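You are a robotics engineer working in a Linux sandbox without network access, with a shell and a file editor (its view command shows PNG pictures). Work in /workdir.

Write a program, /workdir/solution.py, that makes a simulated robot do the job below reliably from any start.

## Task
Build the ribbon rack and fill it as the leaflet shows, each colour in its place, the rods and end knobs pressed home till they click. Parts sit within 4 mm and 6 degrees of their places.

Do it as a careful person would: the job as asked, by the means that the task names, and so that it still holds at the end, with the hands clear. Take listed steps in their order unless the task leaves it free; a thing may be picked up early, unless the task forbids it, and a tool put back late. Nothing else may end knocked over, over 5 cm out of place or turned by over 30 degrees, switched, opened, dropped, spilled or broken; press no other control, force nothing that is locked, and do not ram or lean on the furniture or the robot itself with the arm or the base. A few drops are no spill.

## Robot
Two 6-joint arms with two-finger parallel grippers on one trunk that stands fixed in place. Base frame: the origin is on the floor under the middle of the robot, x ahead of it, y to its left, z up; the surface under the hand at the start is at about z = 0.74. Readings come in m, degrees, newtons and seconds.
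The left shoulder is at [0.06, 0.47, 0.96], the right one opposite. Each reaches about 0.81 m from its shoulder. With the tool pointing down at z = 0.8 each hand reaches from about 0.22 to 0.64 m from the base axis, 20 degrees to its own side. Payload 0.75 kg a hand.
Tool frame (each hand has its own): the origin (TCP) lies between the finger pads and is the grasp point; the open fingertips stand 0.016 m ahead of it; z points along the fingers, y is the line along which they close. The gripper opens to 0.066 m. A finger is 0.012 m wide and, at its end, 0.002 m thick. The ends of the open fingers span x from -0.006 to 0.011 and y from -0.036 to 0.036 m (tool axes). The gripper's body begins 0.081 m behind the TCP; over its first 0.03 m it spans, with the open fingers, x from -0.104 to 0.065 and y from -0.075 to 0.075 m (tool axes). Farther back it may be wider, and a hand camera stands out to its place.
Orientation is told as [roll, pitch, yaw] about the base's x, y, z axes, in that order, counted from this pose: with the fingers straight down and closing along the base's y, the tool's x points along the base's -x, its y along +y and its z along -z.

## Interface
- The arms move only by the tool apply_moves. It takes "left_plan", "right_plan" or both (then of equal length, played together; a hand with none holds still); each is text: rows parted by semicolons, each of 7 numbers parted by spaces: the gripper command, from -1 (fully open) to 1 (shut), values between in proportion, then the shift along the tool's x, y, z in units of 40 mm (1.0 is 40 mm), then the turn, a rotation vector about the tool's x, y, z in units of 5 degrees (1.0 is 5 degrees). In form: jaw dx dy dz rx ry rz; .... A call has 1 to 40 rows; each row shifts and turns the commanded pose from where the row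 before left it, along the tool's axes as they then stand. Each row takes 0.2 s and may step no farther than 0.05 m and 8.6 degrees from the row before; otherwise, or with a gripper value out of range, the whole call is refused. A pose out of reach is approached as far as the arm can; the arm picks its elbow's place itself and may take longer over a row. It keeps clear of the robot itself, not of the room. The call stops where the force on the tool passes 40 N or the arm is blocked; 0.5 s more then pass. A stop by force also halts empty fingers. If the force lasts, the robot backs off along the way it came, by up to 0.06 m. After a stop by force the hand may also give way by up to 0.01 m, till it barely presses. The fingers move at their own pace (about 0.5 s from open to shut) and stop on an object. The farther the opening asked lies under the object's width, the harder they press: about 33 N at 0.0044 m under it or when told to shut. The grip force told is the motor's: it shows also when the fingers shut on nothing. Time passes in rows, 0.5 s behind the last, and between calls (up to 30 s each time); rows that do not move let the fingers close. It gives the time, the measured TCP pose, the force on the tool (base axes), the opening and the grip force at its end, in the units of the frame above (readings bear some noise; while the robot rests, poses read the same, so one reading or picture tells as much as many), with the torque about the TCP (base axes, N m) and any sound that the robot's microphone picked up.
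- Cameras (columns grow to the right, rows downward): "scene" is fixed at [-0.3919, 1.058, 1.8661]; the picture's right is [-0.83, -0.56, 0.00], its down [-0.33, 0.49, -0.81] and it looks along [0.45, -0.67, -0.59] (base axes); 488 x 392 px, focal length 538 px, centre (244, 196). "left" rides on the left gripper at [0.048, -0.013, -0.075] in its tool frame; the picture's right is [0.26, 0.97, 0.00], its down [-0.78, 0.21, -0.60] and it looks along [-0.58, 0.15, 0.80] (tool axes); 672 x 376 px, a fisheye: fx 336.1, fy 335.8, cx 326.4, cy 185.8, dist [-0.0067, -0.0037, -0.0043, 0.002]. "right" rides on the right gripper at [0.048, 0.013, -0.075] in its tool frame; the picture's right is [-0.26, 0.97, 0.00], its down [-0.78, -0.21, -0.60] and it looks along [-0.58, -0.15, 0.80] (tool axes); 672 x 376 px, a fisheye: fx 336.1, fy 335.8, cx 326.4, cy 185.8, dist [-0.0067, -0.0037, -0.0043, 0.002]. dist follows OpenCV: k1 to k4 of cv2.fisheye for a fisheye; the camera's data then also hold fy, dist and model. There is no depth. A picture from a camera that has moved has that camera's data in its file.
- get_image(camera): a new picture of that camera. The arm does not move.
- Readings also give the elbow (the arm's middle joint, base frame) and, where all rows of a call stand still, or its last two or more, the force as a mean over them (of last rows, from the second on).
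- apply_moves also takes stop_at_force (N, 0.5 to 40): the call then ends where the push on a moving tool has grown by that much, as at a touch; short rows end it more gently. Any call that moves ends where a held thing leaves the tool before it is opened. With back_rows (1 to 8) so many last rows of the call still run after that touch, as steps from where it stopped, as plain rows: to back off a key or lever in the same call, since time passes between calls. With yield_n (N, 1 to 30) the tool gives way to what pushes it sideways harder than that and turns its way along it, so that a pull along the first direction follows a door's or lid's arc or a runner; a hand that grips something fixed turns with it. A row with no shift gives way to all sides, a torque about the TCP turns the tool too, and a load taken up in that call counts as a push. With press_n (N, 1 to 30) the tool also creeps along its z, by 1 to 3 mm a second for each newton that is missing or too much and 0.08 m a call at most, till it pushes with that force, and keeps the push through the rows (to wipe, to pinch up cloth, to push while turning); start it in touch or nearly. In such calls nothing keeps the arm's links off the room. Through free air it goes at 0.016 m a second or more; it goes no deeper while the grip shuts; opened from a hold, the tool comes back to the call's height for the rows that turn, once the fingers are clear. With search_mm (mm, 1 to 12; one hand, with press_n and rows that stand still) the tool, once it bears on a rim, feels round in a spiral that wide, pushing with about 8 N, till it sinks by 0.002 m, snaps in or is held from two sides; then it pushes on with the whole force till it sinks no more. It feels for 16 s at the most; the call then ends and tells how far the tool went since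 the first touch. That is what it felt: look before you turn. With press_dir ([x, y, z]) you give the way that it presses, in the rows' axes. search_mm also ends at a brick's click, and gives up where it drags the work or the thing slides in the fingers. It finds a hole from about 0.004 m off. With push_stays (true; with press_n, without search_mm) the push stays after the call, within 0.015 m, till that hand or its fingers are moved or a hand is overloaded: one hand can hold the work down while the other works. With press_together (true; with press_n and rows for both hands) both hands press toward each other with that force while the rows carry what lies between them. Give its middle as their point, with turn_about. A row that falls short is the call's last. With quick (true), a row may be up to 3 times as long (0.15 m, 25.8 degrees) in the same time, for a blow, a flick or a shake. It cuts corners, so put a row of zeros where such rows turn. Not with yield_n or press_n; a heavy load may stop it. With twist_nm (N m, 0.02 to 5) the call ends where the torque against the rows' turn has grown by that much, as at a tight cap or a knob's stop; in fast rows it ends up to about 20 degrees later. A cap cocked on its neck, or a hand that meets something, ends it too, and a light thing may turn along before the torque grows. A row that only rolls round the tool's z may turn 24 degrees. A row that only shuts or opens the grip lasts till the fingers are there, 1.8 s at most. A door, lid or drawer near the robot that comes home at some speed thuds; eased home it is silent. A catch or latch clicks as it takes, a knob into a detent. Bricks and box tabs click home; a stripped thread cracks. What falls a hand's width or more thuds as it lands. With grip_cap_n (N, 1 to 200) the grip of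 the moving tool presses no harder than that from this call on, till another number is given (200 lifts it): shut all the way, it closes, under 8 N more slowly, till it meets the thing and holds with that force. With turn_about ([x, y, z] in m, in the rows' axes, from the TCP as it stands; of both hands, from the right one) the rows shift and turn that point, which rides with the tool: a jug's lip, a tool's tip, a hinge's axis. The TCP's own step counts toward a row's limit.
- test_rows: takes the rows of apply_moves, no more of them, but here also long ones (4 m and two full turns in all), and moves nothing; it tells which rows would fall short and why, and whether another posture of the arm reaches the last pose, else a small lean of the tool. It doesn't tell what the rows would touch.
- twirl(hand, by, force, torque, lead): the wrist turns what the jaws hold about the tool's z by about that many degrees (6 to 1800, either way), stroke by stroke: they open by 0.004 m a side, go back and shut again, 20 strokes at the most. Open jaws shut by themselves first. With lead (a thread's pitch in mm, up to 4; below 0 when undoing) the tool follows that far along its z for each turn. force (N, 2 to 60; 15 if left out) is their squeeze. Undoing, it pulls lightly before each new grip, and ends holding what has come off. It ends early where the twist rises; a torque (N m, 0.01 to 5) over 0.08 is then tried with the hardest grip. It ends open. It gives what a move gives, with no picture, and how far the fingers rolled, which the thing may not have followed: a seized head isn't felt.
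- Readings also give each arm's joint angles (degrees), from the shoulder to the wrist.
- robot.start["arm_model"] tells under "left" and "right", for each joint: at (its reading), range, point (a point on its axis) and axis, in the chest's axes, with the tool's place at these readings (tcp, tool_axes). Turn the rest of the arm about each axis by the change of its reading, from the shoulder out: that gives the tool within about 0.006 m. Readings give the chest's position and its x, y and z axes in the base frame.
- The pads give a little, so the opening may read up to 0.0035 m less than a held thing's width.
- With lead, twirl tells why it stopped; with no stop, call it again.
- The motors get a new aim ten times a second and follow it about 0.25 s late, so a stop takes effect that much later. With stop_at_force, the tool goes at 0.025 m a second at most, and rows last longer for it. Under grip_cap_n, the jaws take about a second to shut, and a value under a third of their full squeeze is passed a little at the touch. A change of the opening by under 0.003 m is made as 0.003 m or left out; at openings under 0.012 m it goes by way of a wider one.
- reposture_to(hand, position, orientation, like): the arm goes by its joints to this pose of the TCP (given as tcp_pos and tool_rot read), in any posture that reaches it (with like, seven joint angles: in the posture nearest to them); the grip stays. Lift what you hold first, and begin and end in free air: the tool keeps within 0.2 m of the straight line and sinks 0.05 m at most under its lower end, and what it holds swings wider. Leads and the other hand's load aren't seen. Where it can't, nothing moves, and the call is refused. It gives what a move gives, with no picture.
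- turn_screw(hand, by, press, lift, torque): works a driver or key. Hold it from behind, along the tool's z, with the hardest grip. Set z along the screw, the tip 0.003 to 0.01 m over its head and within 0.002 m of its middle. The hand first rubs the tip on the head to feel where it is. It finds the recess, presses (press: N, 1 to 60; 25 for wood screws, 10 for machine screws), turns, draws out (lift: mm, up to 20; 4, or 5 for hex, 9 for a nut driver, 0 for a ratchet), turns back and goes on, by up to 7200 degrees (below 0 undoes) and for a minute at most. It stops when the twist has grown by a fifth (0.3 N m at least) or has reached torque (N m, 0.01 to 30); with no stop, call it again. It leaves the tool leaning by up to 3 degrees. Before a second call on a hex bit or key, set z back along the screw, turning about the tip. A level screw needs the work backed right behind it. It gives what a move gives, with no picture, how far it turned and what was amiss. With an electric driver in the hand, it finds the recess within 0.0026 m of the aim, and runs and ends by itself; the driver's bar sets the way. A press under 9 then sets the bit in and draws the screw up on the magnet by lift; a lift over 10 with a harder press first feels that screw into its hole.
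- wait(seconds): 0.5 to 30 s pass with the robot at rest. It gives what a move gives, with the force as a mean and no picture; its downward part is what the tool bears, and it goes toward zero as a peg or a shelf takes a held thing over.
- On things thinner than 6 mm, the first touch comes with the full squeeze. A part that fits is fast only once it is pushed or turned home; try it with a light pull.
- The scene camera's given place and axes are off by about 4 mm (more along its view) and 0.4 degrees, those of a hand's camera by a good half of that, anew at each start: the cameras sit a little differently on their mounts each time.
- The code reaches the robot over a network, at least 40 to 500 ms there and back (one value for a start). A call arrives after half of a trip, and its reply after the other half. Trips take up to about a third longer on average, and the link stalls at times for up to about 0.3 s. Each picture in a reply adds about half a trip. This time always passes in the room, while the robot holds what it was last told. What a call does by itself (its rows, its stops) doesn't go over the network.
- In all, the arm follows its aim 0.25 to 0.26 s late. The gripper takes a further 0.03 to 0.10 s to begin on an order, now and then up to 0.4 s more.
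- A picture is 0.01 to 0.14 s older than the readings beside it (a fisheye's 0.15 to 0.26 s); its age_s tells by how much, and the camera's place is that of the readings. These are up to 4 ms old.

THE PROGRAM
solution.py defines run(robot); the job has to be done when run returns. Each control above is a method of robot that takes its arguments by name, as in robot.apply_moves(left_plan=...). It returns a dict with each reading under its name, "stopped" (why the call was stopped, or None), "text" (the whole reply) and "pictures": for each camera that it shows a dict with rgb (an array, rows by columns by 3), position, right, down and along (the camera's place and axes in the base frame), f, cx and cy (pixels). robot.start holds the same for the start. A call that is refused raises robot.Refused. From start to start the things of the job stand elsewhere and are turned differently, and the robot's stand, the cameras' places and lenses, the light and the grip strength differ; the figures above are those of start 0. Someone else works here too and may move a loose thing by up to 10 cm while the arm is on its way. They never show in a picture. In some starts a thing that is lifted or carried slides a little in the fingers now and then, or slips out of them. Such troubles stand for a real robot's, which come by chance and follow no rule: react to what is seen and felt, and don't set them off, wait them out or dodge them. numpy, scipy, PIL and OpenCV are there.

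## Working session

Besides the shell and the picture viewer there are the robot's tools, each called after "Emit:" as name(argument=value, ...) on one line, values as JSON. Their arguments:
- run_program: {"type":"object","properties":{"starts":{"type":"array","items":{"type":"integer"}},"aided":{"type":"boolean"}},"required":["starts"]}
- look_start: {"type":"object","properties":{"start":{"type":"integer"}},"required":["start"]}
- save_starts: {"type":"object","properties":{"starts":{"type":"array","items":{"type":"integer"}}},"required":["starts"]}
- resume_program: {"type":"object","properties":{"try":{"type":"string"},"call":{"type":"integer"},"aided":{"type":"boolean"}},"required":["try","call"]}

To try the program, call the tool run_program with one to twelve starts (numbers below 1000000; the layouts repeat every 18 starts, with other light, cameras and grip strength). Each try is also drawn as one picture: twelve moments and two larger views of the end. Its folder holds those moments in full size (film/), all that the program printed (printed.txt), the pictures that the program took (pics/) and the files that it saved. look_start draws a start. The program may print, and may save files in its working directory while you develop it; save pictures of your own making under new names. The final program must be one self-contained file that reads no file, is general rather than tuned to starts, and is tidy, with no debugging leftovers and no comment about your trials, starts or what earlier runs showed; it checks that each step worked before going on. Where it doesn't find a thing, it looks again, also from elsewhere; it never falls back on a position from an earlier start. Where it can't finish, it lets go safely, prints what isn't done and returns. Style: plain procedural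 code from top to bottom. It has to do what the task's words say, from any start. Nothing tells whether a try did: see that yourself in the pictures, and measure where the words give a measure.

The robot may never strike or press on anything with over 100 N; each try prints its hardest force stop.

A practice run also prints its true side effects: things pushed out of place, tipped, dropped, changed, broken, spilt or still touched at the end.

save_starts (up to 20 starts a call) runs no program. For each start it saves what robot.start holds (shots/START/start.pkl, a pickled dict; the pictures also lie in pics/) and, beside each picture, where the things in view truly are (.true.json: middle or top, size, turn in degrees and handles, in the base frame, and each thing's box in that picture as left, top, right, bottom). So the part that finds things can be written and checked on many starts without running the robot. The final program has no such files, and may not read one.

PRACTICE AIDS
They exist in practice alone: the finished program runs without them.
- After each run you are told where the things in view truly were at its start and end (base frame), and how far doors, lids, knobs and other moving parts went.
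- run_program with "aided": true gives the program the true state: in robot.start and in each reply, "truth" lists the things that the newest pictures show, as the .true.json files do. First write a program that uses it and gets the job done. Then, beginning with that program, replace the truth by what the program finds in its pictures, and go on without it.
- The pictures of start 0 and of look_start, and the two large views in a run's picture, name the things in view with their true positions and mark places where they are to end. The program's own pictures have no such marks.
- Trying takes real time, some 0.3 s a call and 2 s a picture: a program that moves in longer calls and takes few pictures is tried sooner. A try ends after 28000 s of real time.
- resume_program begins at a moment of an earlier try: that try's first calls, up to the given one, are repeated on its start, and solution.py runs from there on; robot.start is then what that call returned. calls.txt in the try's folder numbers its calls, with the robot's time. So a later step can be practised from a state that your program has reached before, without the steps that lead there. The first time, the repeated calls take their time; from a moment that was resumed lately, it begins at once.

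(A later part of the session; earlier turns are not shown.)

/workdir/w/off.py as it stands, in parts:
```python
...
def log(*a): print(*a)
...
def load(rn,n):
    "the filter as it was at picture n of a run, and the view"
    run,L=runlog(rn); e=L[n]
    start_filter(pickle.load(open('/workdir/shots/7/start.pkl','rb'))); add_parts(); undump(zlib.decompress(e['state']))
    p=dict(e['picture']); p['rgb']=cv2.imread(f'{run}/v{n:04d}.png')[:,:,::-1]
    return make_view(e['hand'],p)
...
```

Emit:
run_program(starts=[462,463,466,467,469,475,480,481,484,485,487,493])

```text
start 462: the program ran to its end; ended at 1056 s after 624 calls; force stops 0; side effects: none; picture: runs/061_start462/film.png
truly, at the start (base frame, m): rack base middle [0.463, -0.024, 0.754], turned 98.0 degrees; rack upright middle [0.417, 0.391, 0.828], turned 1.0 degrees; ribbon spool middle [0.424, -0.29, 0.774], turned -1.0 degrees; ribbon spool middle [0.521, -0.347, 0.774], turned -1.0 degrees; ribbon spool middle [0.326, -0.288, 0.774], turned -1.0 degrees; ribbon spool middle [0.523, -0.235, 0.774], turned -1.0 degrees; ribbon spool middle [0.422, -0.402, 0.774], turned -1.0 degrees; ribbon spool middle [0.325, -0.344, 0.774], turned -1.0 degrees; ribbon spool middle [0.522, -0.291, 0.774], turned -1.0 degrees; ribbon spool middle [0.324, -0.4, 0.774], turned -1.0 degrees; ribbon spool middle [0.425, -0.234, 0.774], turned -1.0 degrees; ribbon spool middle [0.52, -0.403, 0.774], turned -1.0 degrees; ribbon spool middle [0.327, -0.232, 0.774], turned -1.0 degrees; ribbon spool middle [0.423, -0.346, 0.774], turned -1.0 degrees; guide bar middle [0.308, 0.268, 0.768], turned -89.0 degrees; long rod middle [0.54, 0.279, 0.762], turned 1.0 degrees
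truly, at the end (base frame, m): rack base middle [0.382, -0.038, 0.754], turned -95.0 degrees; rack upright middle [0.404, 0.034, 0.828], turned -5.0 degrees; ribbon spool middle [0.33, 0.014, 0.807], turned 174.0 degrees; ribbon spool middle [0.328, -0.004, 0.807], turned 175.0 degrees; ribbon spool middle [0.326, -0.022, 0.807], turned -5.0 degrees; ribbon spool middle [0.324, -0.04, 0.807], turned 175.0 degrees; ribbon spool middle [0.323, -0.058, 0.806], turned -6.0 degrees; ribbon spool middle [0.401, 0.006, 0.842], turned 175.0 degrees; ribbon spool middle [0.396, -0.049, 0.842], turned 175.0 degrees; ribbon spool middle [0.397, -0.03, 0.842], turned 175.0 degrees; ribbon spool middle [0.399, -0.012, 0.842], turned -5.0 degrees; ribbon spool middle [0.469, -0.037, 0.877], turned -5.0 degrees; ribbon spool middle [0.471, -0.02, 0.877], turned -6.0 degrees; ribbon spool middle [0.472, -0.002, 0.877], turned 175.0 degrees; guide bar middle [0.276, -0.038, 0.776], turned -95.0 degrees; end knob middle [0.321, -0.08, 0.808], turned 176.0 degrees
The rack is built and filled.
calls 624 real 2238

start 463: the program ran to its end; ended at 1136 s after 628 calls; force stops 0; side effects: none; picture: runs/061_start463/film.png
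truly, at the start (base frame, m): rack base middle [0.49, 0.012, 0.754], turned -66.0 degrees; rack upright middle [0.52, 0.423, 0.828], turned -3.0 degrees; ribbon spool middle [0.488, -0.273, 0.774], turned -2.0 degrees; ribbon spool middle [0.585, -0.332, 0.774], turned -2.0 degrees; ribbon spool middle [0.39, -0.27, 0.774], turned -2.0 degrees; ribbon spool middle [0.588, -0.22, 0.774], turned -2.0 degrees; ribbon spool middle [0.485, -0.385, 0.774], turned -2.0 degrees; ribbon spool middle [0.389, -0.326, 0.774], turned -2.0 degrees; ribbon spool middle [0.586, -0.276, 0.774], turned -2.0 degrees; ribbon spool middle [0.387, -0.382, 0.774], turned -2.0 degrees; ribbon spool middle [0.49, -0.217, 0.774], turned -2.0 degrees; ribbon spool middle [0.583, -0.388, 0.774], turned -2.0 degrees; ribbon spool middle [0.392, -0.214, 0.774], turned -2.0 degrees; ribbon spool middle [0.487, -0.329, 0.774], turned -2.0 degrees; guide bar middle [0.403, 0.308, 0.768], turned -93.0 degrees; long rod middle [0.634, 0.303, 0.762], turned -3.0 degrees
truly, at the end (base frame, m): rack base middle [0.438, -0.03, 0.754], turned -95.0 degrees; rack upright middle [0.46, 0.043, 0.828], turned -5.0 degrees; ribbon spool middle [0.386, 0.022, 0.807], turned -6.0 degrees; ribbon spool middle [0.384, 0.004, 0.807], turned -6.0 degrees; ribbon spool middle [0.382, -0.014, 0.807], turned 175.0 degrees; ribbon spool middle [0.38, -0.032, 0.807], turned -5.0 degrees; ribbon spool middle [0.378, -0.05, 0.806], turned -5.0 degrees; ribbon spool middle [0.458, 0.016, 0.842], turned 174.0 degrees; ribbon spool middle [0.452, -0.038, 0.842], turned -5.0 degrees; ribbon spool middle [0.454, -0.02, 0.842], turned -6.0 degrees; ribbon spool middle [0.456, -0.002, 0.842], turned -6.0 degrees; ribbon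 spool middle [0.526, -0.028, 0.877], turned -5.0 degrees; ribbon spool middle [0.527, -0.01, 0.877], turned -5.0 degrees; ribbon spool middle [0.528, 0.008, 0.877], turned -5.0 degrees; guide bar middle [0.333, -0.03, 0.776], turned 85.0 degrees; end knob middle [0.377, -0.071, 0.808], turned 173.0 degrees
The rack is built and filled.
calls 628 real 2343

start 466: the program ran to its end; ended at 1302 s after 635 calls; force stops 0; side effects: none; picture: runs/061_start466/film.png
truly, at the start (base frame, m): rack base middle [0.402, -0.153, 0.754], turned 96.0 degrees; rack upright middle [0.405, 0.249, 0.828], turned 3.0 degrees; ribbon spool middle [0.4, -0.428, 0.774], turned 4.0 degrees; ribbon spool middle [0.502, -0.477, 0.774], turned 4.0 degrees; ribbon spool middle [0.302, -0.436, 0.774], turned 4.0 degrees; ribbon spool middle [0.493, -0.365, 0.774], turned 4.0 degrees; ribbon spool middle [0.408, -0.54, 0.774], turned 4.0 degrees; ribbon spool middle [0.306, -0.492, 0.774], turned 4.0 degrees; ribbon spool middle [0.497, -0.421, 0.774], turned 4.0 degrees; ribbon spool middle [0.31, -0.547, 0.774], turned 4.0 degrees; ribbon spool middle [0.395, -0.373, 0.774], turned 4.0 degrees; ribbon spool middle [0.506, -0.533, 0.774], turned 4.0 degrees; ribbon spool middle [0.298, -0.38, 0.774], turned 4.0 degrees; ribbon spool middle [0.404, -0.484, 0.774], turned 4.0 degrees; guide bar middle [0.3, 0.123, 0.768], turned -87.0 degrees; long rod middle [0.531, 0.141, 0.762], turned 3.0 degrees
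truly, at the end (base frame, m): rack base middle [0.362, -0.119, 0.754], turned -101.0 degrees; rack upright middle [0.391, -0.049, 0.828], turned -11.0 degrees; ribbon spool middle [0.316, -0.062, 0.807], turned 169.0 degrees; ribbon spool middle [0.312, -0.079, 0.807], turned -11.0 degrees; ribbon spool middle [0.308, -0.097, 0.807], turned 169.0 degrees; ribbon spool middle [0.305, -0.115, 0.806], turned 169.0 degrees; ribbon spool middle [0.302, -0.134, 0.806], turned -11.0 degrees; ribbon spool middle [0.386, -0.076, 0.842], turned -11.0 degrees; ribbon spool middle [0.375, -0.129, 0.842], turned 169.0 degrees; ribbon spool middle [0.379, -0.112, 0.842], turned -11.0 degrees; ribbon spool middle [0.383, -0.094, 0.842], turned 169.0 degrees; ribbon spool middle [0.45, -0.127, 0.877], turned 169.0 degrees; ribbon spool middle [0.453, -0.11, 0.877], turned 169.0 degrees; ribbon spool middle [0.457, -0.091, 0.877], turned -11.0 degrees; guide bar middle [0.257, -0.109, 0.776], turned -101.0 degrees; long rod middle [0.31, -0.093, 0.809], turned 166.0 degrees
The rack is built and filled.
calls 635 real 2601

start 467: the program ran to its end; ended at 1273 s after 666 calls; force stops 0; side effects: none; picture: runs/061_start467/film.png
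truly, at the start (base frame, m): rack base middle [0.392, -0.192, 0.754], turned -176.0 degrees; rack upright middle [0.402, 0.241, 0.828], turned -3.0 degrees; ribbon spool middle [0.402, -0.476, 0.774], turned -4.0 degrees; ribbon spool middle [0.496, -0.539, 0.774], turned -4.0 degrees; ribbon spool middle [0.305, -0.469, 0.774], turned -4.0 degrees; ribbon spool middle [0.504, -0.427, 0.774], turned -4.0 degrees; ribbon spool middle [0.394, -0.588, 0.774], turned -4.0 degrees; ribbon spool middle [0.301, -0.525, 0.774], turned -4.0 degrees; ribbon spool middle [0.5, -0.483, 0.774], turned -4.0 degrees; ribbon spool middle [0.297, -0.581, 0.774], turned -4.0 degrees; ribbon spool middle [0.406, -0.42, 0.774], turned -4.0 degrees; ribbon spool middle [0.492, -0.595, 0.774], turned -4.0 degrees; ribbon spool middle [0.308, -0.413, 0.774], turned -4.0 degrees; ribbon spool middle [0.398, -0.532, 0.774], turned -4.0 degrees; guide bar middle [0.283, 0.128, 0.768], turned -93.0 degrees; long rod middle [0.515, 0.121, 0.762], turned -3.0 degrees
truly, at the end (base frame, m): rack base middle [0.372, -0.121, 0.754], turned -97.0 degrees; rack upright middle [0.396, -0.049, 0.828], turned -7.0 degrees; ribbon spool middle [0.321, -0.067, 0.807], turned 172.0 degrees; ribbon spool middle [0.319, -0.086, 0.807], turned 172.0 degrees; ribbon spool middle [0.316, -0.104, 0.807], turned 173.0 degrees; ribbon spool middle [0.314, -0.122, 0.807], turned 173.0 degrees; ribbon spool middle [0.311, -0.14, 0.806], turned -7.0 degrees; ribbon spool middle [0.392, -0.076, 0.843], turned -7.0 degrees; ribbon spool middle [0.385, -0.13, 0.841], turned 172.0 degrees; ribbon spool middle [0.388, -0.112, 0.842], turned -8.0 degrees; ribbon spool middle [0.39, -0.094, 0.842], turned 175.0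 degrees; ribbon spool middle [0.459, -0.123, 0.877], turned 173.0 degrees; ribbon spool middle [0.461, -0.105, 0.877], turned -7.0 degrees; ribbon spool middle [0.464, -0.087, 0.877], turned -7.0 degrees; guide bar middle [0.267, -0.117, 0.776], turned -97.0 degrees; end knob middle [0.309, -0.16, 0.808], turned 174.0 degrees
spool 6: the spool 6 does not line up with its place
spool 6: the spool 6 does not line up with its place
The rack is built and filled.
calls 666 real 2590

start 469: the program ran to its end; ended at 994 s after 608 calls; force stops 0; side effects: none; picture: runs/061_start469/film.png
truly, at the start (base frame, m): rack base middle [0.507, -0.037, 0.754], turned -100.0 degrees; rack upright middle [0.481, 0.385, 0.828], turned -4.0 degrees; ribbon spool middle [0.482, -0.292, 0.774], turned -7.0 degrees; ribbon spool middle [0.572, -0.361, 0.774], turned -7.0 degrees; ribbon spool middle [0.384, -0.28, 0.774], turned -7.0 degrees; ribbon spool middle [0.586, -0.249, 0.774], turned -7.0 degrees; ribbon spool middle [0.467, -0.403, 0.774], turned -7.0 degrees; ribbon spool middle [0.377, -0.335, 0.774], turned -7.0 degrees; ribbon spool middle [0.579, -0.305, 0.774], turned -7.0 degrees; ribbon spool middle [0.37, -0.391, 0.774], turned -7.0 degrees; ribbon spool middle [0.489, -0.237, 0.774], turned -7.0 degrees; ribbon spool middle [0.564, -0.416, 0.774], turned -7.0 degrees; ribbon spool middle [0.392, -0.224, 0.774], turned -7.0 degrees; ribbon spool middle [0.474, -0.348, 0.774], turned -7.0 degrees; guide bar middle [0.362, 0.272, 0.768], turned -94.0 degrees; long rod middle [0.593, 0.264, 0.762], turned -4.0 degrees
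truly, at the end (base frame, m): rack base middle [0.405, -0.048, 0.754], turned -98.0 degrees; rack upright middle [0.43, 0.023, 0.828], turned -8.0 degrees; ribbon spool middle [0.355, 0.006, 0.807], turned -8.0 degrees; ribbon spool middle [0.353, -0.012, 0.807], turned -8.0 degrees; ribbon spool middle [0.35, -0.03, 0.807], turned 172.0 degrees; ribbon spool middle [0.347, -0.048, 0.807], turned -8.0 degrees; ribbon spool middle [0.346, -0.066, 0.806], turned -8.0 degrees; ribbon spool middle [0.426, -0.006, 0.842], turned 174.0 degrees; ribbon spool middle [0.418, -0.06, 0.841], turned -8.0 degrees; ribbon spool middle [0.422, -0.042, 0.842], turned 172.0 degrees; ribbon spool middle [0.424, -0.024, 0.842], turned -7.0 degrees; ribbon spool middle [0.493, -0.051, 0.877], turned -7.0 degrees; ribbon spool middle [0.495, -0.033, 0.877], turned -8.0 degrees; ribbon spool middle [0.497, -0.015, 0.877], turned 172.0 degrees; guide bar middle [0.3, -0.044, 0.776], turned -98.0 degrees; end knob middle [0.342, -0.087, 0.808], turned 178.0 degrees
The rack is built and filled.
calls 608 real 2200

start 475: the program ran to its end; ended at 1061 s after 619 calls; force stops 0; side effects: none; picture: runs/061_start475/film.png
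truly, at the start (base frame, m): rack base middle [0.439, -0.089, 0.754], turned -92.0 degrees; rack upright middle [0.447, 0.315, 0.828], turned -3.0 degrees; ribbon spool middle [0.437, -0.386, 0.774], turned -1.0 degrees; ribbon spool middle [0.534, -0.444, 0.774], turned -1.0 degrees; ribbon spool middle [0.339, -0.384, 0.774], turned -1.0 degrees; ribbon spool middle [0.536, -0.332, 0.774], turned -1.0 degrees; ribbon spool middle [0.435, -0.498, 0.774], turned -1.0 degrees; ribbon spool middle [0.338, -0.44, 0.774], turned -1.0 degrees; ribbon spool middle [0.535, -0.388, 0.774], turned -1.0 degrees; ribbon spool middle [0.337, -0.496, 0.774], turned -1.0 degrees; ribbon spool middle [0.438, -0.33, 0.774], turned -1.0 degrees; ribbon spool middle [0.533, -0.5, 0.774], turned -1.0 degrees; ribbon spool middle [0.34, -0.328, 0.774], turned -1.0 degrees; ribbon spool middle [0.436, -0.442, 0.774], turned -1.0 degrees; guide bar middle [0.329, 0.202, 0.768], turned -93.0 degrees; long rod middle [0.56, 0.195, 0.762], turned -3.0 degrees
truly, at the end (base frame, m): rack base middle [0.404, -0.045, 0.754], turned -96.0 degrees; rack upright middle [0.426, 0.027, 0.828], turned -6.0 degrees; ribbon spool middle [0.351, 0.008, 0.807], turned 173.0 degrees; ribbon spool middle [0.35, -0.01, 0.807], turned -6.0 degrees; ribbon spool middle [0.348, -0.028, 0.807], turned 174.0 degrees; ribbon spool middle [0.346, -0.046, 0.807], turned -6.0 degrees; ribbon spool middle [0.345, -0.064, 0.806], turned -5.0 degrees; ribbon spool middle [0.424, -0.001, 0.842], turned 174.0 degrees; ribbon spool middle [0.417, -0.055, 0.842], turned 174.0 degrees; ribbon spool middle [0.42, -0.037, 0.842], turned -6.0 degrees; ribbon spool middle [0.421, -0.019, 0.842], turned 174.0 degrees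; ribbon spool middle [0.492, -0.044, 0.877], turned -5.0 degrees; ribbon spool middle [0.492, -0.026, 0.877], turned 174.0 degrees; ribbon spool middle [0.495, -0.008, 0.877], turned 174.0 degrees; guide bar middle [0.298, -0.044, 0.776], turned -96.0 degrees; end knob middle [0.343, -0.086, 0.808], turned -7.0 degrees
knob 1: the knob 1 is not where it was
The rack is built and filled.
calls 619 real 2313

start 480: the program ran to its end; ended at 1356 s after 615 calls; force stops 0; side effects: none; picture: runs/061_start480/film.png
truly, at the start (base frame, m): rack base middle [0.463, -0.024, 0.754], turned 98.0 degrees; rack upright middle [0.417, 0.391, 0.828], turned 1.0 degrees; ribbon spool middle [0.424, -0.29, 0.774], turned -1.0 degrees; ribbon spool middle [0.521, -0.347, 0.774], turned -1.0 degrees; ribbon spool middle [0.326, -0.288, 0.774], turned -1.0 degrees; ribbon spool middle [0.523, -0.235, 0.774], turned -1.0 degrees; ribbon spool middle [0.422, -0.402, 0.774], turned -1.0 degrees; ribbon spool middle [0.325, -0.344, 0.774], turned -1.0 degrees; ribbon spool middle [0.522, -0.291, 0.774], turned -1.0 degrees; ribbon spool middle [0.324, -0.4, 0.774], turned -1.0 degrees; ribbon spool middle [0.425, -0.234, 0.774], turned -1.0 degrees; ribbon spool middle [0.52, -0.403, 0.774], turned -1.0 degrees; ribbon spool middle [0.327, -0.232, 0.774], turned -1.0 degrees; ribbon spool middle [0.423, -0.346, 0.774], turned -1.0 degrees; guide bar middle [0.308, 0.268, 0.768], turned -89.0 degrees; long rod middle [0.54, 0.279, 0.762], turned 1.0 degrees
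truly, at the end (base frame, m): rack base middle [0.378, -0.033, 0.754], turned -100.0 degrees; rack upright middle [0.405, 0.038, 0.828], turned -10.0 degrees; ribbon spool middle [0.329, 0.023, 0.807], turned 170.0 degrees; ribbon spool middle [0.327, 0.005, 0.807], turned -10.0 degrees; ribbon spool middle [0.324, -0.013, 0.807], turned 170.0 degrees; ribbon spool middle [0.32, -0.031, 0.806], turned 170.0 degrees; ribbon spool middle [0.317, -0.049, 0.806], turned -10.0 degrees; ribbon spool middle [0.4, 0.01, 0.843], turned 170.0 degrees; ribbon spool middle [0.392, -0.044, 0.841], turned -9.0 degrees; ribbon spool middle [0.394, -0.026, 0.842], turned -10.0 degrees; ribbon spool middle [0.397, -0.008, 0.842], turned 170.0 degrees; ribbon spool middle [0.465, -0.038, 0.877], turned 170.0 degrees; ribbon spool middle [0.469, -0.02, 0.877], turned 171.0 degrees; ribbon spool middle [0.471, -0.002, 0.877], turned 170.0 degrees; guide bar middle [0.273, -0.025, 0.776], turned -99.0 degrees; long rod middle [0.324, -0.008, 0.809], turned 168.0 degrees
The rack is built and filled.
calls 615 real 2584

start 481: the program ran to its end; ended at 1139 s after 633 calls; force stops 0; side effects: none; picture: runs/061_start481/film.png
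truly, at the start (base frame, m): rack base middle [0.49, 0.012, 0.754], turned -66.0 degrees; rack upright middle [0.52, 0.423, 0.828], turned -3.0 degrees; ribbon spool middle [0.488, -0.273, 0.774], turned -2.0 degrees; ribbon spool middle [0.585, -0.332, 0.774], turned -2.0 degrees; ribbon spool middle [0.39, -0.27, 0.774], turned -2.0 degrees; ribbon spool middle [0.588, -0.22, 0.774], turned -2.0 degrees; ribbon spool middle [0.485, -0.385, 0.774], turned -2.0 degrees; ribbon spool middle [0.389, -0.326, 0.774], turned -2.0 degrees; ribbon spool middle [0.586, -0.276, 0.774], turned -2.0 degrees; ribbon spool middle [0.387, -0.382, 0.774], turned -2.0 degrees; ribbon spool middle [0.49, -0.217, 0.774], turned -2.0 degrees; ribbon spool middle [0.583, -0.388, 0.774], turned -2.0 degrees; ribbon spool middle [0.392, -0.214, 0.774], turned -2.0 degrees; ribbon spool middle [0.487, -0.329, 0.774], turned -2.0 degrees; guide bar middle [0.403, 0.308, 0.768], turned -93.0 degrees; long rod middle [0.634, 0.303, 0.762], turned -3.0 degrees
truly, at the end (base frame, m): rack base middle [0.43, -0.022, 0.754], turned -96.0 degrees; rack upright middle [0.453, 0.049, 0.828], turned -6.0 degrees; ribbon spool middle [0.378, 0.032, 0.807], turned -8.0 degrees; ribbon spool middle [0.377, 0.013, 0.807], turned -7.0 degrees; ribbon spool middle [0.375, -0.004, 0.807], turned 173.0 degrees; ribbon spool middle [0.372, -0.022, 0.807], turned 174.0 degrees; ribbon spool middle [0.37, -0.041, 0.806], turned -6.0 degrees; ribbon spool middle [0.45, 0.02, 0.842], turned 173.0 degrees; ribbon spool middle [0.443, -0.033, 0.842], turned -6.0 degrees; ribbon spool middle [0.445, -0.015, 0.842], turned -6.0 degrees; ribbon spool middle [0.447, 0.003, 0.842], turned -6.0 degrees; ribbon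 spool middle [0.518, -0.024, 0.877], turned -6.0 degrees; ribbon spool middle [0.519, -0.006, 0.877], turned -7.0 degrees; ribbon spool middle [0.522, 0.012, 0.877], turned -6.0 degrees; guide bar middle [0.325, -0.021, 0.776], turned 84.0 degrees; end knob middle [0.368, -0.062, 0.808], turned 172.0 degrees
The rack is built and filled.
calls 633 real 2445

start 484: the program ran to its end; ended at 1081 s after 635 calls; force stops 0; side effects: none; picture: runs/061_start484/film.png
truly, at the start (base frame, m): rack base middle [0.402, -0.153, 0.754], turned 96.0 degrees; rack upright middle [0.405, 0.249, 0.828], turned 3.0 degrees; ribbon spool middle [0.4, -0.428, 0.774], turned 4.0 degrees; ribbon spool middle [0.502, -0.477, 0.774], turned 4.0 degrees; ribbon spool middle [0.302, -0.436, 0.774], turned 4.0 degrees; ribbon spool middle [0.493, -0.365, 0.774], turned 4.0 degrees; ribbon spool middle [0.408, -0.54, 0.774], turned 4.0 degrees; ribbon spool middle [0.306, -0.492, 0.774], turned 4.0 degrees; ribbon spool middle [0.497, -0.421, 0.774], turned 4.0 degrees; ribbon spool middle [0.31, -0.547, 0.774], turned 4.0 degrees; ribbon spool middle [0.395, -0.373, 0.774], turned 4.0 degrees; ribbon spool middle [0.506, -0.533, 0.774], turned 4.0 degrees; ribbon spool middle [0.298, -0.38, 0.774], turned 4.0 degrees; ribbon spool middle [0.404, -0.484, 0.774], turned 4.0 degrees; guide bar middle [0.3, 0.123, 0.768], turned -87.0 degrees; long rod middle [0.531, 0.141, 0.762], turned 3.0 degrees
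truly, at the end (base frame, m): rack base middle [0.365, -0.125, 0.754], turned -100.0 degrees; rack upright middle [0.393, -0.054, 0.828], turned -10.0 degrees; ribbon spool middle [0.317, -0.067, 0.807], turned 170.0 degrees; ribbon spool middle [0.314, -0.085, 0.807], turned -10.0 degrees; ribbon spool middle [0.311, -0.103, 0.807], turned -10.0 degrees; ribbon spool middle [0.307, -0.12, 0.807], turned 170.0 degrees; ribbon spool middle [0.305, -0.139, 0.806], turned -10.0 degrees; ribbon spool middle [0.388, -0.081, 0.842], turned -10.0 degrees; ribbon spool middle [0.378, -0.134, 0.842], turned 170.0 degrees; ribbon spool middle [0.381, -0.116, 0.842], turned -10.0 degrees; ribbon spool middle [0.385, -0.099, 0.842], turned 170.0 degrees; ribbon spool middle [0.452, -0.13, 0.877], turned 170.0 degrees; ribbon spool middle [0.456, -0.112, 0.877], turned 170.0 degrees; ribbon spool middle [0.459, -0.094, 0.877], turned -10.0 degrees; guide bar middle [0.26, -0.116, 0.776], turned -100.0 degrees; end knob middle [0.301, -0.16, 0.808], turned 174.0 degrees
The rack is built and filled.
calls 635 real 2326

start 485: the program ran to its end; ended at 1311 s after 606 calls; force stops 0; side effects: none; picture: runs/061_start485/film.png
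truly, at the start (base frame, m): rack base middle [0.392, -0.192, 0.754], turned -176.0 degrees; rack upright middle [0.402, 0.241, 0.828], turned -3.0 degrees; ribbon spool middle [0.402, -0.476, 0.774], turned -4.0 degrees; ribbon spool middle [0.496, -0.539, 0.774], turned -4.0 degrees; ribbon spool middle [0.305, -0.469, 0.774], turned -4.0 degrees; ribbon spool middle [0.504, -0.427, 0.774], turned -4.0 degrees; ribbon spool middle [0.394, -0.588, 0.774], turned -4.0 degrees; ribbon spool middle [0.301, -0.525, 0.774], turned -4.0 degrees; ribbon spool middle [0.5, -0.483, 0.774], turned -4.0 degrees; ribbon spool middle [0.297, -0.581, 0.774], turned -4.0 degrees; ribbon spool middle [0.406, -0.42, 0.774], turned -4.0 degrees; ribbon spool middle [0.492, -0.595, 0.774], turned -4.0 degrees; ribbon spool middle [0.308, -0.413, 0.774], turned -4.0 degrees; ribbon spool middle [0.398, -0.532, 0.774], turned -4.0 degrees; guide bar middle [0.283, 0.128, 0.768], turned -93.0 degrees; long rod middle [0.515, 0.121, 0.762], turned -3.0 degrees
truly, at the end (base frame, m): rack base middle [0.378, -0.123, 0.754], turned -94.0 degrees; rack upright middle [0.399, -0.05, 0.828], turned -4.0 degrees; ribbon spool middle [0.326, -0.071, 0.807], turned 175.0 degrees; ribbon spool middle [0.324, -0.089, 0.807], turned 176.0 degrees; ribbon spool middle [0.322, -0.107, 0.807], turned -4.0 degrees; ribbon spool middle [0.321, -0.125, 0.807], turned -4.0 degrees; ribbon spool middle [0.32, -0.143, 0.806], turned 176.0 degrees; ribbon spool middle [0.397, -0.077, 0.842], turned -4.0 degrees; ribbon spool middle [0.393, -0.132, 0.841], turned 176.0 degrees; ribbon spool middle [0.394, -0.113, 0.842], turned -4.0 degrees; ribbon spool middle [0.396, -0.095, 0.842], turned 178.0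 degrees; ribbon spool middle [0.466, -0.121, 0.877], turned 175.0 degrees; ribbon spool middle [0.467, -0.103, 0.877], turned 175.0 degrees; ribbon spool middle [0.469, -0.085, 0.877], turned -4.0 degrees; guide bar middle [0.273, -0.125, 0.776], turned -94.0 degrees; end knob middle [0.318, -0.165, 0.808], turned 177.0 degrees
The rack is built and filled.
calls 606 real 2665

start 487: the program ran to its end; ended at 1056 s after 626 calls; force stops 0; side effects: none; picture: runs/061_start487/film.png
truly, at the start (base frame, m): rack base middle [0.507, -0.037, 0.754], turned -100.0 degrees; rack upright middle [0.481, 0.385, 0.828], turned -4.0 degrees; ribbon spool middle [0.482, -0.292, 0.774], turned -7.0 degrees; ribbon spool middle [0.572, -0.361, 0.774], turned -7.0 degrees; ribbon spool middle [0.384, -0.28, 0.774], turned -7.0 degrees; ribbon spool middle [0.586, -0.249, 0.774], turned -7.0 degrees; ribbon spool middle [0.467, -0.403, 0.774], turned -7.0 degrees; ribbon spool middle [0.377, -0.335, 0.774], turned -7.0 degrees; ribbon spool middle [0.579, -0.305, 0.774], turned -7.0 degrees; ribbon spool middle [0.37, -0.391, 0.774], turned -7.0 degrees; ribbon spool middle [0.489, -0.237, 0.774], turned -7.0 degrees; ribbon spool middle [0.564, -0.416, 0.774], turned -7.0 degrees; ribbon spool middle [0.392, -0.224, 0.774], turned -7.0 degrees; ribbon spool middle [0.474, -0.348, 0.774], turned -7.0 degrees; guide bar middle [0.362, 0.272, 0.768], turned -94.0 degrees; long rod middle [0.593, 0.264, 0.762], turned -4.0 degrees
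truly, at the end (base frame, m): rack base middle [0.405, -0.049, 0.754], turned -98.0 degrees; rack upright middle [0.431, 0.022, 0.828], turned -8.0 degrees; ribbon spool middle [0.356, 0.006, 0.807], turned -9.0 degrees; ribbon spool middle [0.353, -0.012, 0.807], turned -10.0 degrees; ribbon spool middle [0.35, -0.03, 0.807], turned -9.0 degrees; ribbon spool middle [0.347, -0.047, 0.807], turned 171.0 degrees; ribbon spool middle [0.346, -0.065, 0.806], turned -8.0 degrees; ribbon spool middle [0.427, -0.006, 0.843], turned 171.0 degrees; ribbon spool middle [0.418, -0.059, 0.842], turned 171.0 degrees; ribbon spool middle [0.421, -0.041, 0.842], turned -9.0 degrees; ribbon spool middle [0.424, -0.024, 0.842], turned -9.0 degrees; ribbon spool middle [0.493, -0.054, 0.877], turned -8.0 degrees; ribbon spool middle [0.495, -0.036, 0.877], turned -9.0 degrees; ribbon spool middle [0.497, -0.018, 0.877], turned 171.0 degrees; guide bar middle [0.3, -0.043, 0.776], turned -98.0 degrees; end knob middle [0.342, -0.087, 0.808], turned 179.0 degrees
The rack is built and filled.
calls 626 real 2189

start 493: the program ran to its end; ended at 1196 s after 635 calls; force stops 0; side effects: none; picture: runs/061_start493/film.png
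truly, at the start (base frame, m): rack base middle [0.439, -0.089, 0.754], turned -92.0 degrees; rack upright middle [0.447, 0.315, 0.828], turned -3.0 degrees; ribbon spool middle [0.437, -0.386, 0.774], turned -1.0 degrees; ribbon spool middle [0.534, -0.444, 0.774], turned -1.0 degrees; ribbon spool middle [0.339, -0.384, 0.774], turned -1.0 degrees; ribbon spool middle [0.536, -0.332, 0.774], turned -1.0 degrees; ribbon spool middle [0.435, -0.498, 0.774], turned -1.0 degrees; ribbon spool middle [0.338, -0.44, 0.774], turned -1.0 degrees; ribbon spool middle [0.535, -0.388, 0.774], turned -1.0 degrees; ribbon spool middle [0.337, -0.496, 0.774], turned -1.0 degrees; ribbon spool middle [0.438, -0.33, 0.774], turned -1.0 degrees; ribbon spool middle [0.533, -0.5, 0.774], turned -1.0 degrees; ribbon spool middle [0.34, -0.328, 0.774], turned -1.0 degrees; ribbon spool middle [0.436, -0.442, 0.774], turned -1.0 degrees; guide bar middle [0.329, 0.202, 0.768], turned -93.0 degrees; long rod middle [0.56, 0.195, 0.762], turned -3.0 degrees
truly, at the end (base frame, m): rack base middle [0.398, -0.052, 0.754], turned -97.0 degrees; rack upright middle [0.421, 0.019, 0.828], turned -7.0 degrees; ribbon spool middle [0.347, 0.002, 0.808], turned 172.0 degrees; ribbon spool middle [0.345, -0.016, 0.807], turned 173.0 degrees; ribbon spool middle [0.342, -0.034, 0.807], turned 173.0 degrees; ribbon spool middle [0.34, -0.052, 0.807], turned 173.0 degrees; ribbon spool middle [0.339, -0.071, 0.806], turned -7.0 degrees; ribbon spool middle [0.418, -0.008, 0.842], turned 173.0 degrees; ribbon spool middle [0.412, -0.062, 0.842], turned 172.0 degrees; ribbon spool middle [0.413, -0.044, 0.842], turned 173.0 degrees; ribbon spool middle [0.416, -0.026, 0.842], turned 173.0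 degrees; ribbon spool middle [0.485, -0.054, 0.877], turned -7.0 degrees; ribbon spool middle [0.487, -0.036, 0.877], turned 173.0 degrees; ribbon spool middle [0.489, -0.018, 0.877], turned -7.0 degrees; guide bar middle [0.292, -0.05, 0.776], turned -97.0 degrees; end knob middle [0.335, -0.092, 0.808], turned 179.0 degrees
base: the base is not where it was
The rack is built and filled.
calls 635 real 2502
```

```bash
cd /workdir/w; cat final.py; cd /workdir; n=$(grep -n "TROUBLE spool 6" runs/061_start467/log.txt | head -1 | cut -d: -f1); sed -n "$((n-22)),$((n+45))p" runs/061_start467/log.txt | grep -vE " see " | cut -c1-170
```

```text
"""final.py [OUT]: the program without the dev lines"""
import sys,glob,re,ast,collections
s=''.join(open(f).read() for f in sorted(glob.glob('/workdir/w/p[1-9]_*.py')))
s=re.sub(r'(?m)^ +(log|mark)\(.*\n','',s).replace('    job()\n\n\ndef job():\n','').replace('world["robot"].Refused','robot.Refused')
tree=ast.parse(s); used=collections.Counter(n.id for n in ast.walk(tree) if isinstance(n,ast.Name) and isinstance(n.ctx,ast.Load))
top=[]
for n in tree.body:
    if isinstance(n,(ast.FunctionDef,ast.ClassDef)): top.append(n.name)
    elif isinstance(n,ast.Assign): top+=[x.id for t in n.targets for x in ast.walk(t) if isinstance(x,ast.Name)]
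    elif isinstance(n,(ast.Import,ast.ImportFrom)): top+=[a.asname or a.name for a in n.names]
print('unused:',[t for t in top if not used[t]],'twice:',[t for t,c in collections.Counter(top).items() if c>1])
import builtins
for f in [n for n in tree.body if isinstance(n,ast.FunctionDef)]:
    loads={n.id for n in ast.walk(f) if isinstance(n,ast.Name) and isinstance(n.ctx,ast.Load)}
    stores={n.id for n in ast.walk(f) if isinstance(n,ast.Name) and isinstance(n.ctx,ast.Store)}|{n.arg for n in ast.walk(f) if isinstance(n,ast.arg)}
    stores|={n.name for n in ast.walk(f) if isinstance(n,(ast.ExceptHandler,ast.FunctionDef)) and n is not f and n.name}
    if stores-loads-{'_'}: print(f.name,'unused',stores-loads-{'_'})
    if loads-stores-set(top)-set(dir(builtins)): print(f.name,'UNDEFINED',loads-stores-set(top)-set(dir(builtins)))
    if stores&set(top): print(f.name,'shadows',stores&set(top))
print(s.count('\n'),'lines; longest',max(map(len,s.split('\n'))),'over 130:',sum(len(l)>130 for l in s.split('\n')))
open(sys.argv[1] if sys.argv[1:] else '/workdir/solution.py','w').write(s)
  #237 r t428 n2 at [ 415. -492.  801.] err [-0.3 -0.9  1.5  0.1 -0.1  0.2] F [1.2, 1.8, 2.4] gap 65.8 g 0.0
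  #239 r t430 n3 at [ 414. -497.  777.] err [-0.7 -0.2  1.2 -0.3 -0.1 -0. ] F [2.4, 1.8, 3.2] gap 65.8 g 0.1
  #240 r t432 n0 at [ 415. -497.  776.] err  F [1.9, -0.1, 6.6] gap 54.2 g 32.8
  #241 r t434 n4 at [ 415. -496.  816.] err [-0.1  1.5 -0.8  0.2  0.3  0.3] F [-0.6, 0.1, -4.5] gap 54.2 g 32.9
== held spool 6 call 241
  #242   right hand out of reach, approached as far as the arm can: row 28 (row 28: the arm would meet the robot's body; short by 0.008 m and 0.0 degrees)
  #242 r t441 n28 at [ 310. -218.  820.] err [-0.2  0.2  8.6 -0.2  0.1 -0.2] F [0.3, 0.3, 2.8] gap 54.2 g 32.9
  #244   right hand out of reach, approached as far as the arm can: row 1 (row 1: the arm would meet the robot's body; short by 0.01 m and 1.0 degrees)
  #244 r t442 n3 at [ 308. -217.  820.] err [ -6.  -24.5   8.7   0.4   0.6   0.1] F [-0.5, -0.2, 2.2] gap 54.2 g 32.6
  #246   right hand out of reach, approached as far as the arm can: row 1 (row 1: the arm would meet the robot's body; short by 0.01 m and 1.0 degrees)
  #246 r t444 n3 at [ 308. -217.  819.] err [ -5.8 -24.6   7.8   0.3   0.5   0.1] F [0.0, -1.6, 1.9] gap 54.2 g 33.3
  #248   right hand out of reach, approached as far as the arm can: row 1 (row 1: the arm would meet the robot's body; short by 0.012 m and 1.0 degrees)
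  #248 r t446 n3 at [ 308. -216.  818.] err [ -5.9 -24.6   7.    0.4   0.7   0.2] F [0.3, -1.5, 1.2] gap 54.2 g 33.3
  #250   right hand out of reach, approached as far as the arm can: row 1 (row 1: the arm would meet the robot's body; short by 0.011 m and 1.0 degrees)
  #250 r t447 n3 at [ 308. -216.  818.] err [ -5.9 -24.5   6.9   0.4   0.7   0.2] F [-0.6, -1.5, 2.1] gap 54.2 g 33.5
TROUBLE spool 6 the spool 6 does not line up with its place
  #252 l t452 n15 at [ 299.  357. 1030.] err [-0.7 -3.5  0.4 -0.2 -0.4 -0.2] F [4.6, -2.1, 1.1] gap 0.0 g 24.5
  #253 r t456 n13 at [ 300. -360. 1026.] err [-0.1  0.2 -3.7 -0.5  0.2  0.5] F [-0.3, -0.4, -3.6] gap 54.2 g 32.8
  #254 l t460 n10 at [ 304.    2. 1010.] err [ 0.3 -0.  -1.4 -0.   0.4  0.1] F [-4.1, 7.3, -3.0] gap 66.1 g 0.1
  #256 l t462 n2 at [318. -22. 970.] err [ 1.1 -0.  -0.8  0.3 -0.  -0.2] F [-3.8, 7.8, -1.9] gap 66.1 g 0.0
step right spool 6 merit 1 G [  -1.    3.    1. -104.   96.  -26.] q [ 26. -24. 120.  -1.  74.   5.]
== held spool 6 call 257
  #258 l t467 n11 at [ 299.  361. 1027.] err [-0.7  0.8 -3.4 -0.2 -0.1 -0. ] F [4.4, -1.9, 3.0] gap 66.1 g 0.1
  #259   right hand out of reach, approached as far as the arm can: row 14 (row 14: the arm would meet the robot's body; short by 0.005 m and 1.0 degrees)
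  #259 r t471 n13 at [ 316. -221.  815.] err [ 4.7 -3.3  3.6  0.2 -0.3 -1.4] F [-0.2, 0.9, 2.0] gap 54.2 g 32.9
  #261   right hand out of reach, approached as far as the arm can: row 1 (row 1: the arm would meet the robot's body; short by 0.007 m and 1.0 degrees)
  #261 r t472 n4 at [ 313. -221.  813.] err [  1.2 -30.6  -0.9   3.2  -0.1   2. ] F [-0.7, -2.0, 0.5] gap 54.2 g 33.3
  #263   right hand out of reach, approached as far as the arm can: row 1 (row 1: the arm would meet the robot's body; short by 0.008 m and 1.0 degrees)
  #263 r t474 n4 at [ 312. -221.  813.] err [ -0.  -30.6  -1.1   3.2   0.1   2.1] F [-0.8, -3.4, 1.9] gap 54.2 g 33.0
  #265   right hand out of reach, approached as far as the arm can: row 1 (row 1: the arm would meet the robot's body; short by 0.01 m and 1.0 degrees)
  #265 r t476 n4 at [ 312. -221.  813.] err [ -0.4 -30.8  -1.5   3.2   0.2   2. ] F [-0.5, -2.9, 1.7] gap 54.2 g 33.2
  #267   right hand out of reach, approached as far as the arm can: row 1 (row 1: the arm would meet the robot's body; short by 0.009 m and 1.0 degrees)
  #267 r t477 n4 at [ 312. -220.  813.] err [ -0.3 -30.   -1.5   3.2   0.2   2. ] F [0.1, -2.0, 1.3] gap 54.2 g 32.9
TROUBLE spool 6 the spool 6 does not line up with its place
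  #269 r t482 n13 at [ 300. -355. 1029.] err [-0.1  4.9 -1.4 -0.8 -0.   0.2] F [0.0, 0.4, -4.1] gap 54.2 g 33.0
  #270 l t485 n10 at [ 302.    4. 1011.] err [-2.1  0.9 -0.7  0.   0.3  0. ] F [-4.3, 7.4, -4.0] gap 66.1 g 0.0
  #272 l t488 n2 at [348.  -9. 970.] err [-1.6  0.5 -1.  -0.1  0.2 -0.1] F [-4.1, 6.9, -1.3] gap 66.1 g 0.1
  #274 l t490 n3 at [317. -21. 970.] err [-0.   0.5 -0.5 -0.1 -0.3 -0.1] F [5.5, -9.5, 1.4] gap 66.1 g 0.1
  #276 r t493 n4 at [ 259. -263.  940.] err [-0.9 -1.9  0.7 -0.2  0.2  0.2] F [0.8, 0.4, 3.2] gap 54.2 g 32.6
  #278 r t496 n6 at [ 370. -270.  970.] err [ 0.4 -1.6 -0.6 -0.1  0.2  0. ] F [-4.5, -2.5, -2.4] gap 54.2 g 33.6
step right spool 6 merit 1 G [  -3.    4.    3. -104.   99.  -30.] q [ 29.   2. 106.   7.  69. -60.]
== held spool 6 call 279
  #280 l t502 n11 at [ 300.  359. 1033.] err [-0.3 -1.   2.7 -0.  -0.1 -0. ] F [4.7, -2.8, 2.7] gap 66.1 g 0.0
  #281 r t505 n10 at [ 313. -219.  815.] err [ 3.6 -2.   0.8 -0.3 -0.2 -0.4] F [0.1, 1.1, 1.3] gap 54.2 g 33.0
  #283 r t508 n3 at [ 314. -191.  816.] err [ 1.7 -1.1  1.3 -0.4  0.1 -0.1] F [-1.5, -4.1, 0.7] gap 54.2 g 32.7
   lined up spool 6 [0. 0. 0.] [ 2.  -1.   2.3 -0.4  0.2 -0.2] hold [  4.2   0.    4.2 104.1 -98.7  29.8]
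  #285 r t511 n9 at [ 316. -166.  814.] err [ 1.1 -0.7 -0.  -0.   0.3 -0.4] F [-1.4, -4.4, 1.2] gap 54.2 g 33.2
```

```bash
cd /workdir; n=$(grep -n "TROUBLE knob 1" runs/061_start475/log.txt | head -1 | cut -d: -f1); sed -n "$((n-8)),$((n+26))p" runs/061_start475/log.txt | cut -c1-190
```

```text
  #408 r t712 n0 at [495. -53. 886.] err  F [0.4, 1.0, 0.4] gap 65.5 g 0.1
  #409 r t714 n4 at [486. -87. 918.] err [ 1.4  1.  -2.6  0.   0.  -0.1] F [4.9, 4.5, -2.0] gap 65.5 g 0.0
  #410 r see up:60/0.95 rod3:19/0.58 s1:16/0.44 s2:16/0.94 s3:13/0.92 s4:39/0.97 s5:38/1.00 s6:13/0.92 s7:37/1.00 s10:36/1.00 s11:15/0.93 s12:124/0.93
   placed spool 12 124/0.93 [ 0.3  0.8 -1.8  0.2 -0.   0. ] base [406.9 -50.4 768.1   0.1  -0.1  -5.6]
== done spool 12 call 410
step left knob 1 merit 0.65 G [  2.   0.  14.   0. 180.   0.] q [ 34.  31. 105.  -0.  44.  31.]
  #411 l t724 n7 at [399. 242. 836.] err [-3.5  3.  -2.  -0.   0.1  0.2] F [-3.9, 3.4, 1.1] gap 31.9 g 0.0
  #412 l see mat:89/1.00 base:23/0.96 knob1:42/0.00 knob2:44/0.86 knob3:38/0.87
TROUBLE knob 1 the knob 1 is not where it was
  #413 l t728 n7 at [ 301.  357. 1032.] err [ 1.2 -3.5  1.8  0.2 -0.2 -0.2] F [4.1, -2.9, 1.1] gap 31.9 g 0.1
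  #414 r t732 n11 at [ 301. -360. 1027.] err [ 1.   0.5 -2.5  0.1 -0.4 -0. ] F [3.1, 2.8, 1.6] gap 65.5 g 0.1
  #415 r t734 n5 at [ 309. -172. 1012.] err [ 4.3  1.4 -0.1 -0.1  0.4  0.1] F [-3.3, -3.7, -2.2] gap 65.5 g 0.0
  #416 r see mat:17/1.00 tray:65/1.00 base:96/1.00 up:41/1.00 rod1:7/0.85 rod2:6/0.88 rod3:5/0.80 s1:4/1.00 s2:10/0.80 s3:17/0.94 s4:19/0.89 s5:18/1.00 s6:6/0.67 s7:18/0.72 s8:35/0.80 s9:14/
  #417 r t736 n3 at [ 298. -127.  971.] err [-2.2 -1.1 -0.  -0.1 -0.3 -0.1] F [-2.4, -4.7, -0.7] gap 65.5 g 0.1
  #418 r see mat:10/0.90 tray:72/1.00 base:99/0.83 up:49/1.00 rod1:10/0.93 rod2:7/0.90 rod3:7/1.00 s1:7/0.86 s2:10/0.80 s3:19/0.89 s4:20/1.00 s5:19/1.00 s6:3/0.67 s7:18/0.72 s8:33/0.85 s9:19
  #419 l t738 n3 at [304. 304. 941.] err [-0.7  1.5  3.9 -0.2 -0.2  0.2] F [0.8, 0.4, 2.8] gap 65.9 g 0.1
  #420 l see mat:116/0.98 base:20/1.00 bar:44/1.00 up:37/1.00 knob1:24/0.00 knob2:20/0.95 knob3:7/1.00
  #420 l see try knob 1 5 [400. 269. 759.   2.  -0.   2.] all 23/1.00 mat:115/0.98 base:20/1.00 bar:44/1.00 up:37/1.00 knob1:23/1.00 knob2:20/0.95 knob3:7/1.00
  #421 l t742 n4 at [373. 317. 852.] err [ 1.  -1.5 -2.3  0.3  0.1 -0. ] F [-4.5, 1.0, 0.2] gap 65.9 g 0.1
  #422 l see mat:78/0.99 base:45/0.98 up:16/1.00 knob1:36/0.97 knob2:32/0.91 knob3:26/1.00
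  #422 l see try knob 1 6 [400. 269. 758.   4.   0.   2.] all 62/1.00 mat:77/0.99 base:45/0.98 up:16/1.00 knob1:38/1.00 knob2:32/0.91 knob3:26/1.00
step left knob 1 merit 0.69 G [ -0.   4.  12. 107. 107. -34.] q [  16.   28.  121.   58.   36. -122.]
  #423 l t753 n6 at [401. 306. 822.] err [ 2.8 -0.2 -3.6  0.  -0.2 -0.3] F [-5.2, -0.8, 1.5] gap 42.9 g 0.0
  #424 l see mat:97/1.00 base:39/1.00 bar:23/0.91 up:64/0.98 knob1:41/0.85 knob2:38/0.87 knob3:20/0.90
  #425 l t755 n2 at [399. 284. 791.] err [-0.6 -0.4  0.4 -0.1  0.1  0.3] F [-4.2, 1.1, 2.7] gap 42.9 g 0.2
  #426 l see mat:94/0.96 base:38/0.95 bar:8/1.00 up:65/0.98 knob1:37/0.89 knob2:38/0.95 knob3:23/0.96
  #427 l t757 n3 at [399. 272. 772.] err [-0.5 -0.6  0.8 -0.2  0.1 -0. ] F [-3.6, 1.7, 2.6] gap 42.9 g 0.0
  #428 l t758 n0 at [400. 271. 771.] err  F [-2.6, 0.3, 1.4] gap 24.9 g 33.1
  #429 l t760 n4 at [400. 272. 811.] err [-0.4  0.6 -0.8 -0.1  0.3 -0.2] F [1.2, -1.3, -2.8] gap 24.9 g 33.1
step right knob 1 merit 0.69 G [   9.  -11.    2.   48. -110. -104.] q [ 39.  22.  99.  91.  46. -54.]
  #430 r t763 n11 at [ 388.  -76. 1015.] err [-1.8 -1.1 -2.5 -0.1 -0.1 -0.2] F [0.9, 1.3, 2.8] gap 42.6 g 0.1
  #431 l t766 n9 at [ 386.    3. 1002.] err [-1.  -1.9  0.2  0.1  0.3 -0. ] F [-4.7, 4.7, -0.8] gap 24.9 g 33.5
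  #432 l see tray:73/1.00 base:25/1.00 knob1:24/0.92 s8:9/1.00
  #433 r see mat:23/0.96 base:27/0.96 up:43/1.00 rod2:10/1.00 rod3:9/0.89 knob1:32/0.94 s1:1/0.00 s3:23/1.00 s4:25/1.00 s5:24/1.00 s7:13/1.00 s10:56/0.96 s12:38/0.79
  #434 r t768 n2 at [ 388.  -39. 1006.] err [-0.6 -1.4  1.5  0.1  0.1 -0.1] F [-4.2, -4.1, 0.4] gap 42.6 g 0.0
```

```bash
cd /workdir; grep -c "meet the robot" runs/0[3-6]*/log.txt | grep -v ":0"; grep -h "out of reach" runs/0[3-6]*/log.txt | sed 's/.*row [0-9]*: //; s/; short.*//' | sort | uniq -c; ls runs/0[3-6]*/log.txt | wc -l
cat > w/t70.py <<'EOF'
from off import *
import re
for run in sorted(glob.glob('/workdir/runs/0[2-6]*_start*')):
    f=run+'/log.txt'
    if not os.path.exists(f) or not os.path.exists(run+'/log.pkl'): continue
    t=open(f).read()
    ev=re.findall(r'#(\d+) +(left|right) hand out of reach[^\n]*row (\d+): the arm would meet the robot',t)
    if not ev: continue
    L={e['n']:e for e in pickle.load(open(run+'/log.pkl','rb'))}
    last=-9
    for n,h,row in ev:
        n=int(n)
        if n-last>3:
            r=L[n]['reply']; print(os.path.basename(run),n,h,'row',row,np.array(r[h+'_tcp_pos'])*1e3,r[h+'_tool_rot'],r[h+'_joint angles'],'aim',L[n]['aim'][h][:3,3]*1e3)
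        last=n
EOF
cd w; python3 t70.py
```

```text
runs/061_start467/log.txt:10
      1 joint 2 at its end (1 is at the shoulder)
     10 the arm would meet the robot's body
89
061_start467 242 right row 28 [ 291.8 -177.4  821.2] [-41.8, -7.8, 98.5] [67.9, 14.9, 0.0, 137.6, -94.0, 31.6, 58.4] aim [ 289.86 -178.12  812.59]
061_start467 259 right row 14 [ 298.2 -182.2  816. ] [-42.1, -7.5, 97.4] [66.8, 16.1, 0.0, 137.6, -95.8, 32.1, 60.4] aim [ 291.65 -179.62  812.71]
```

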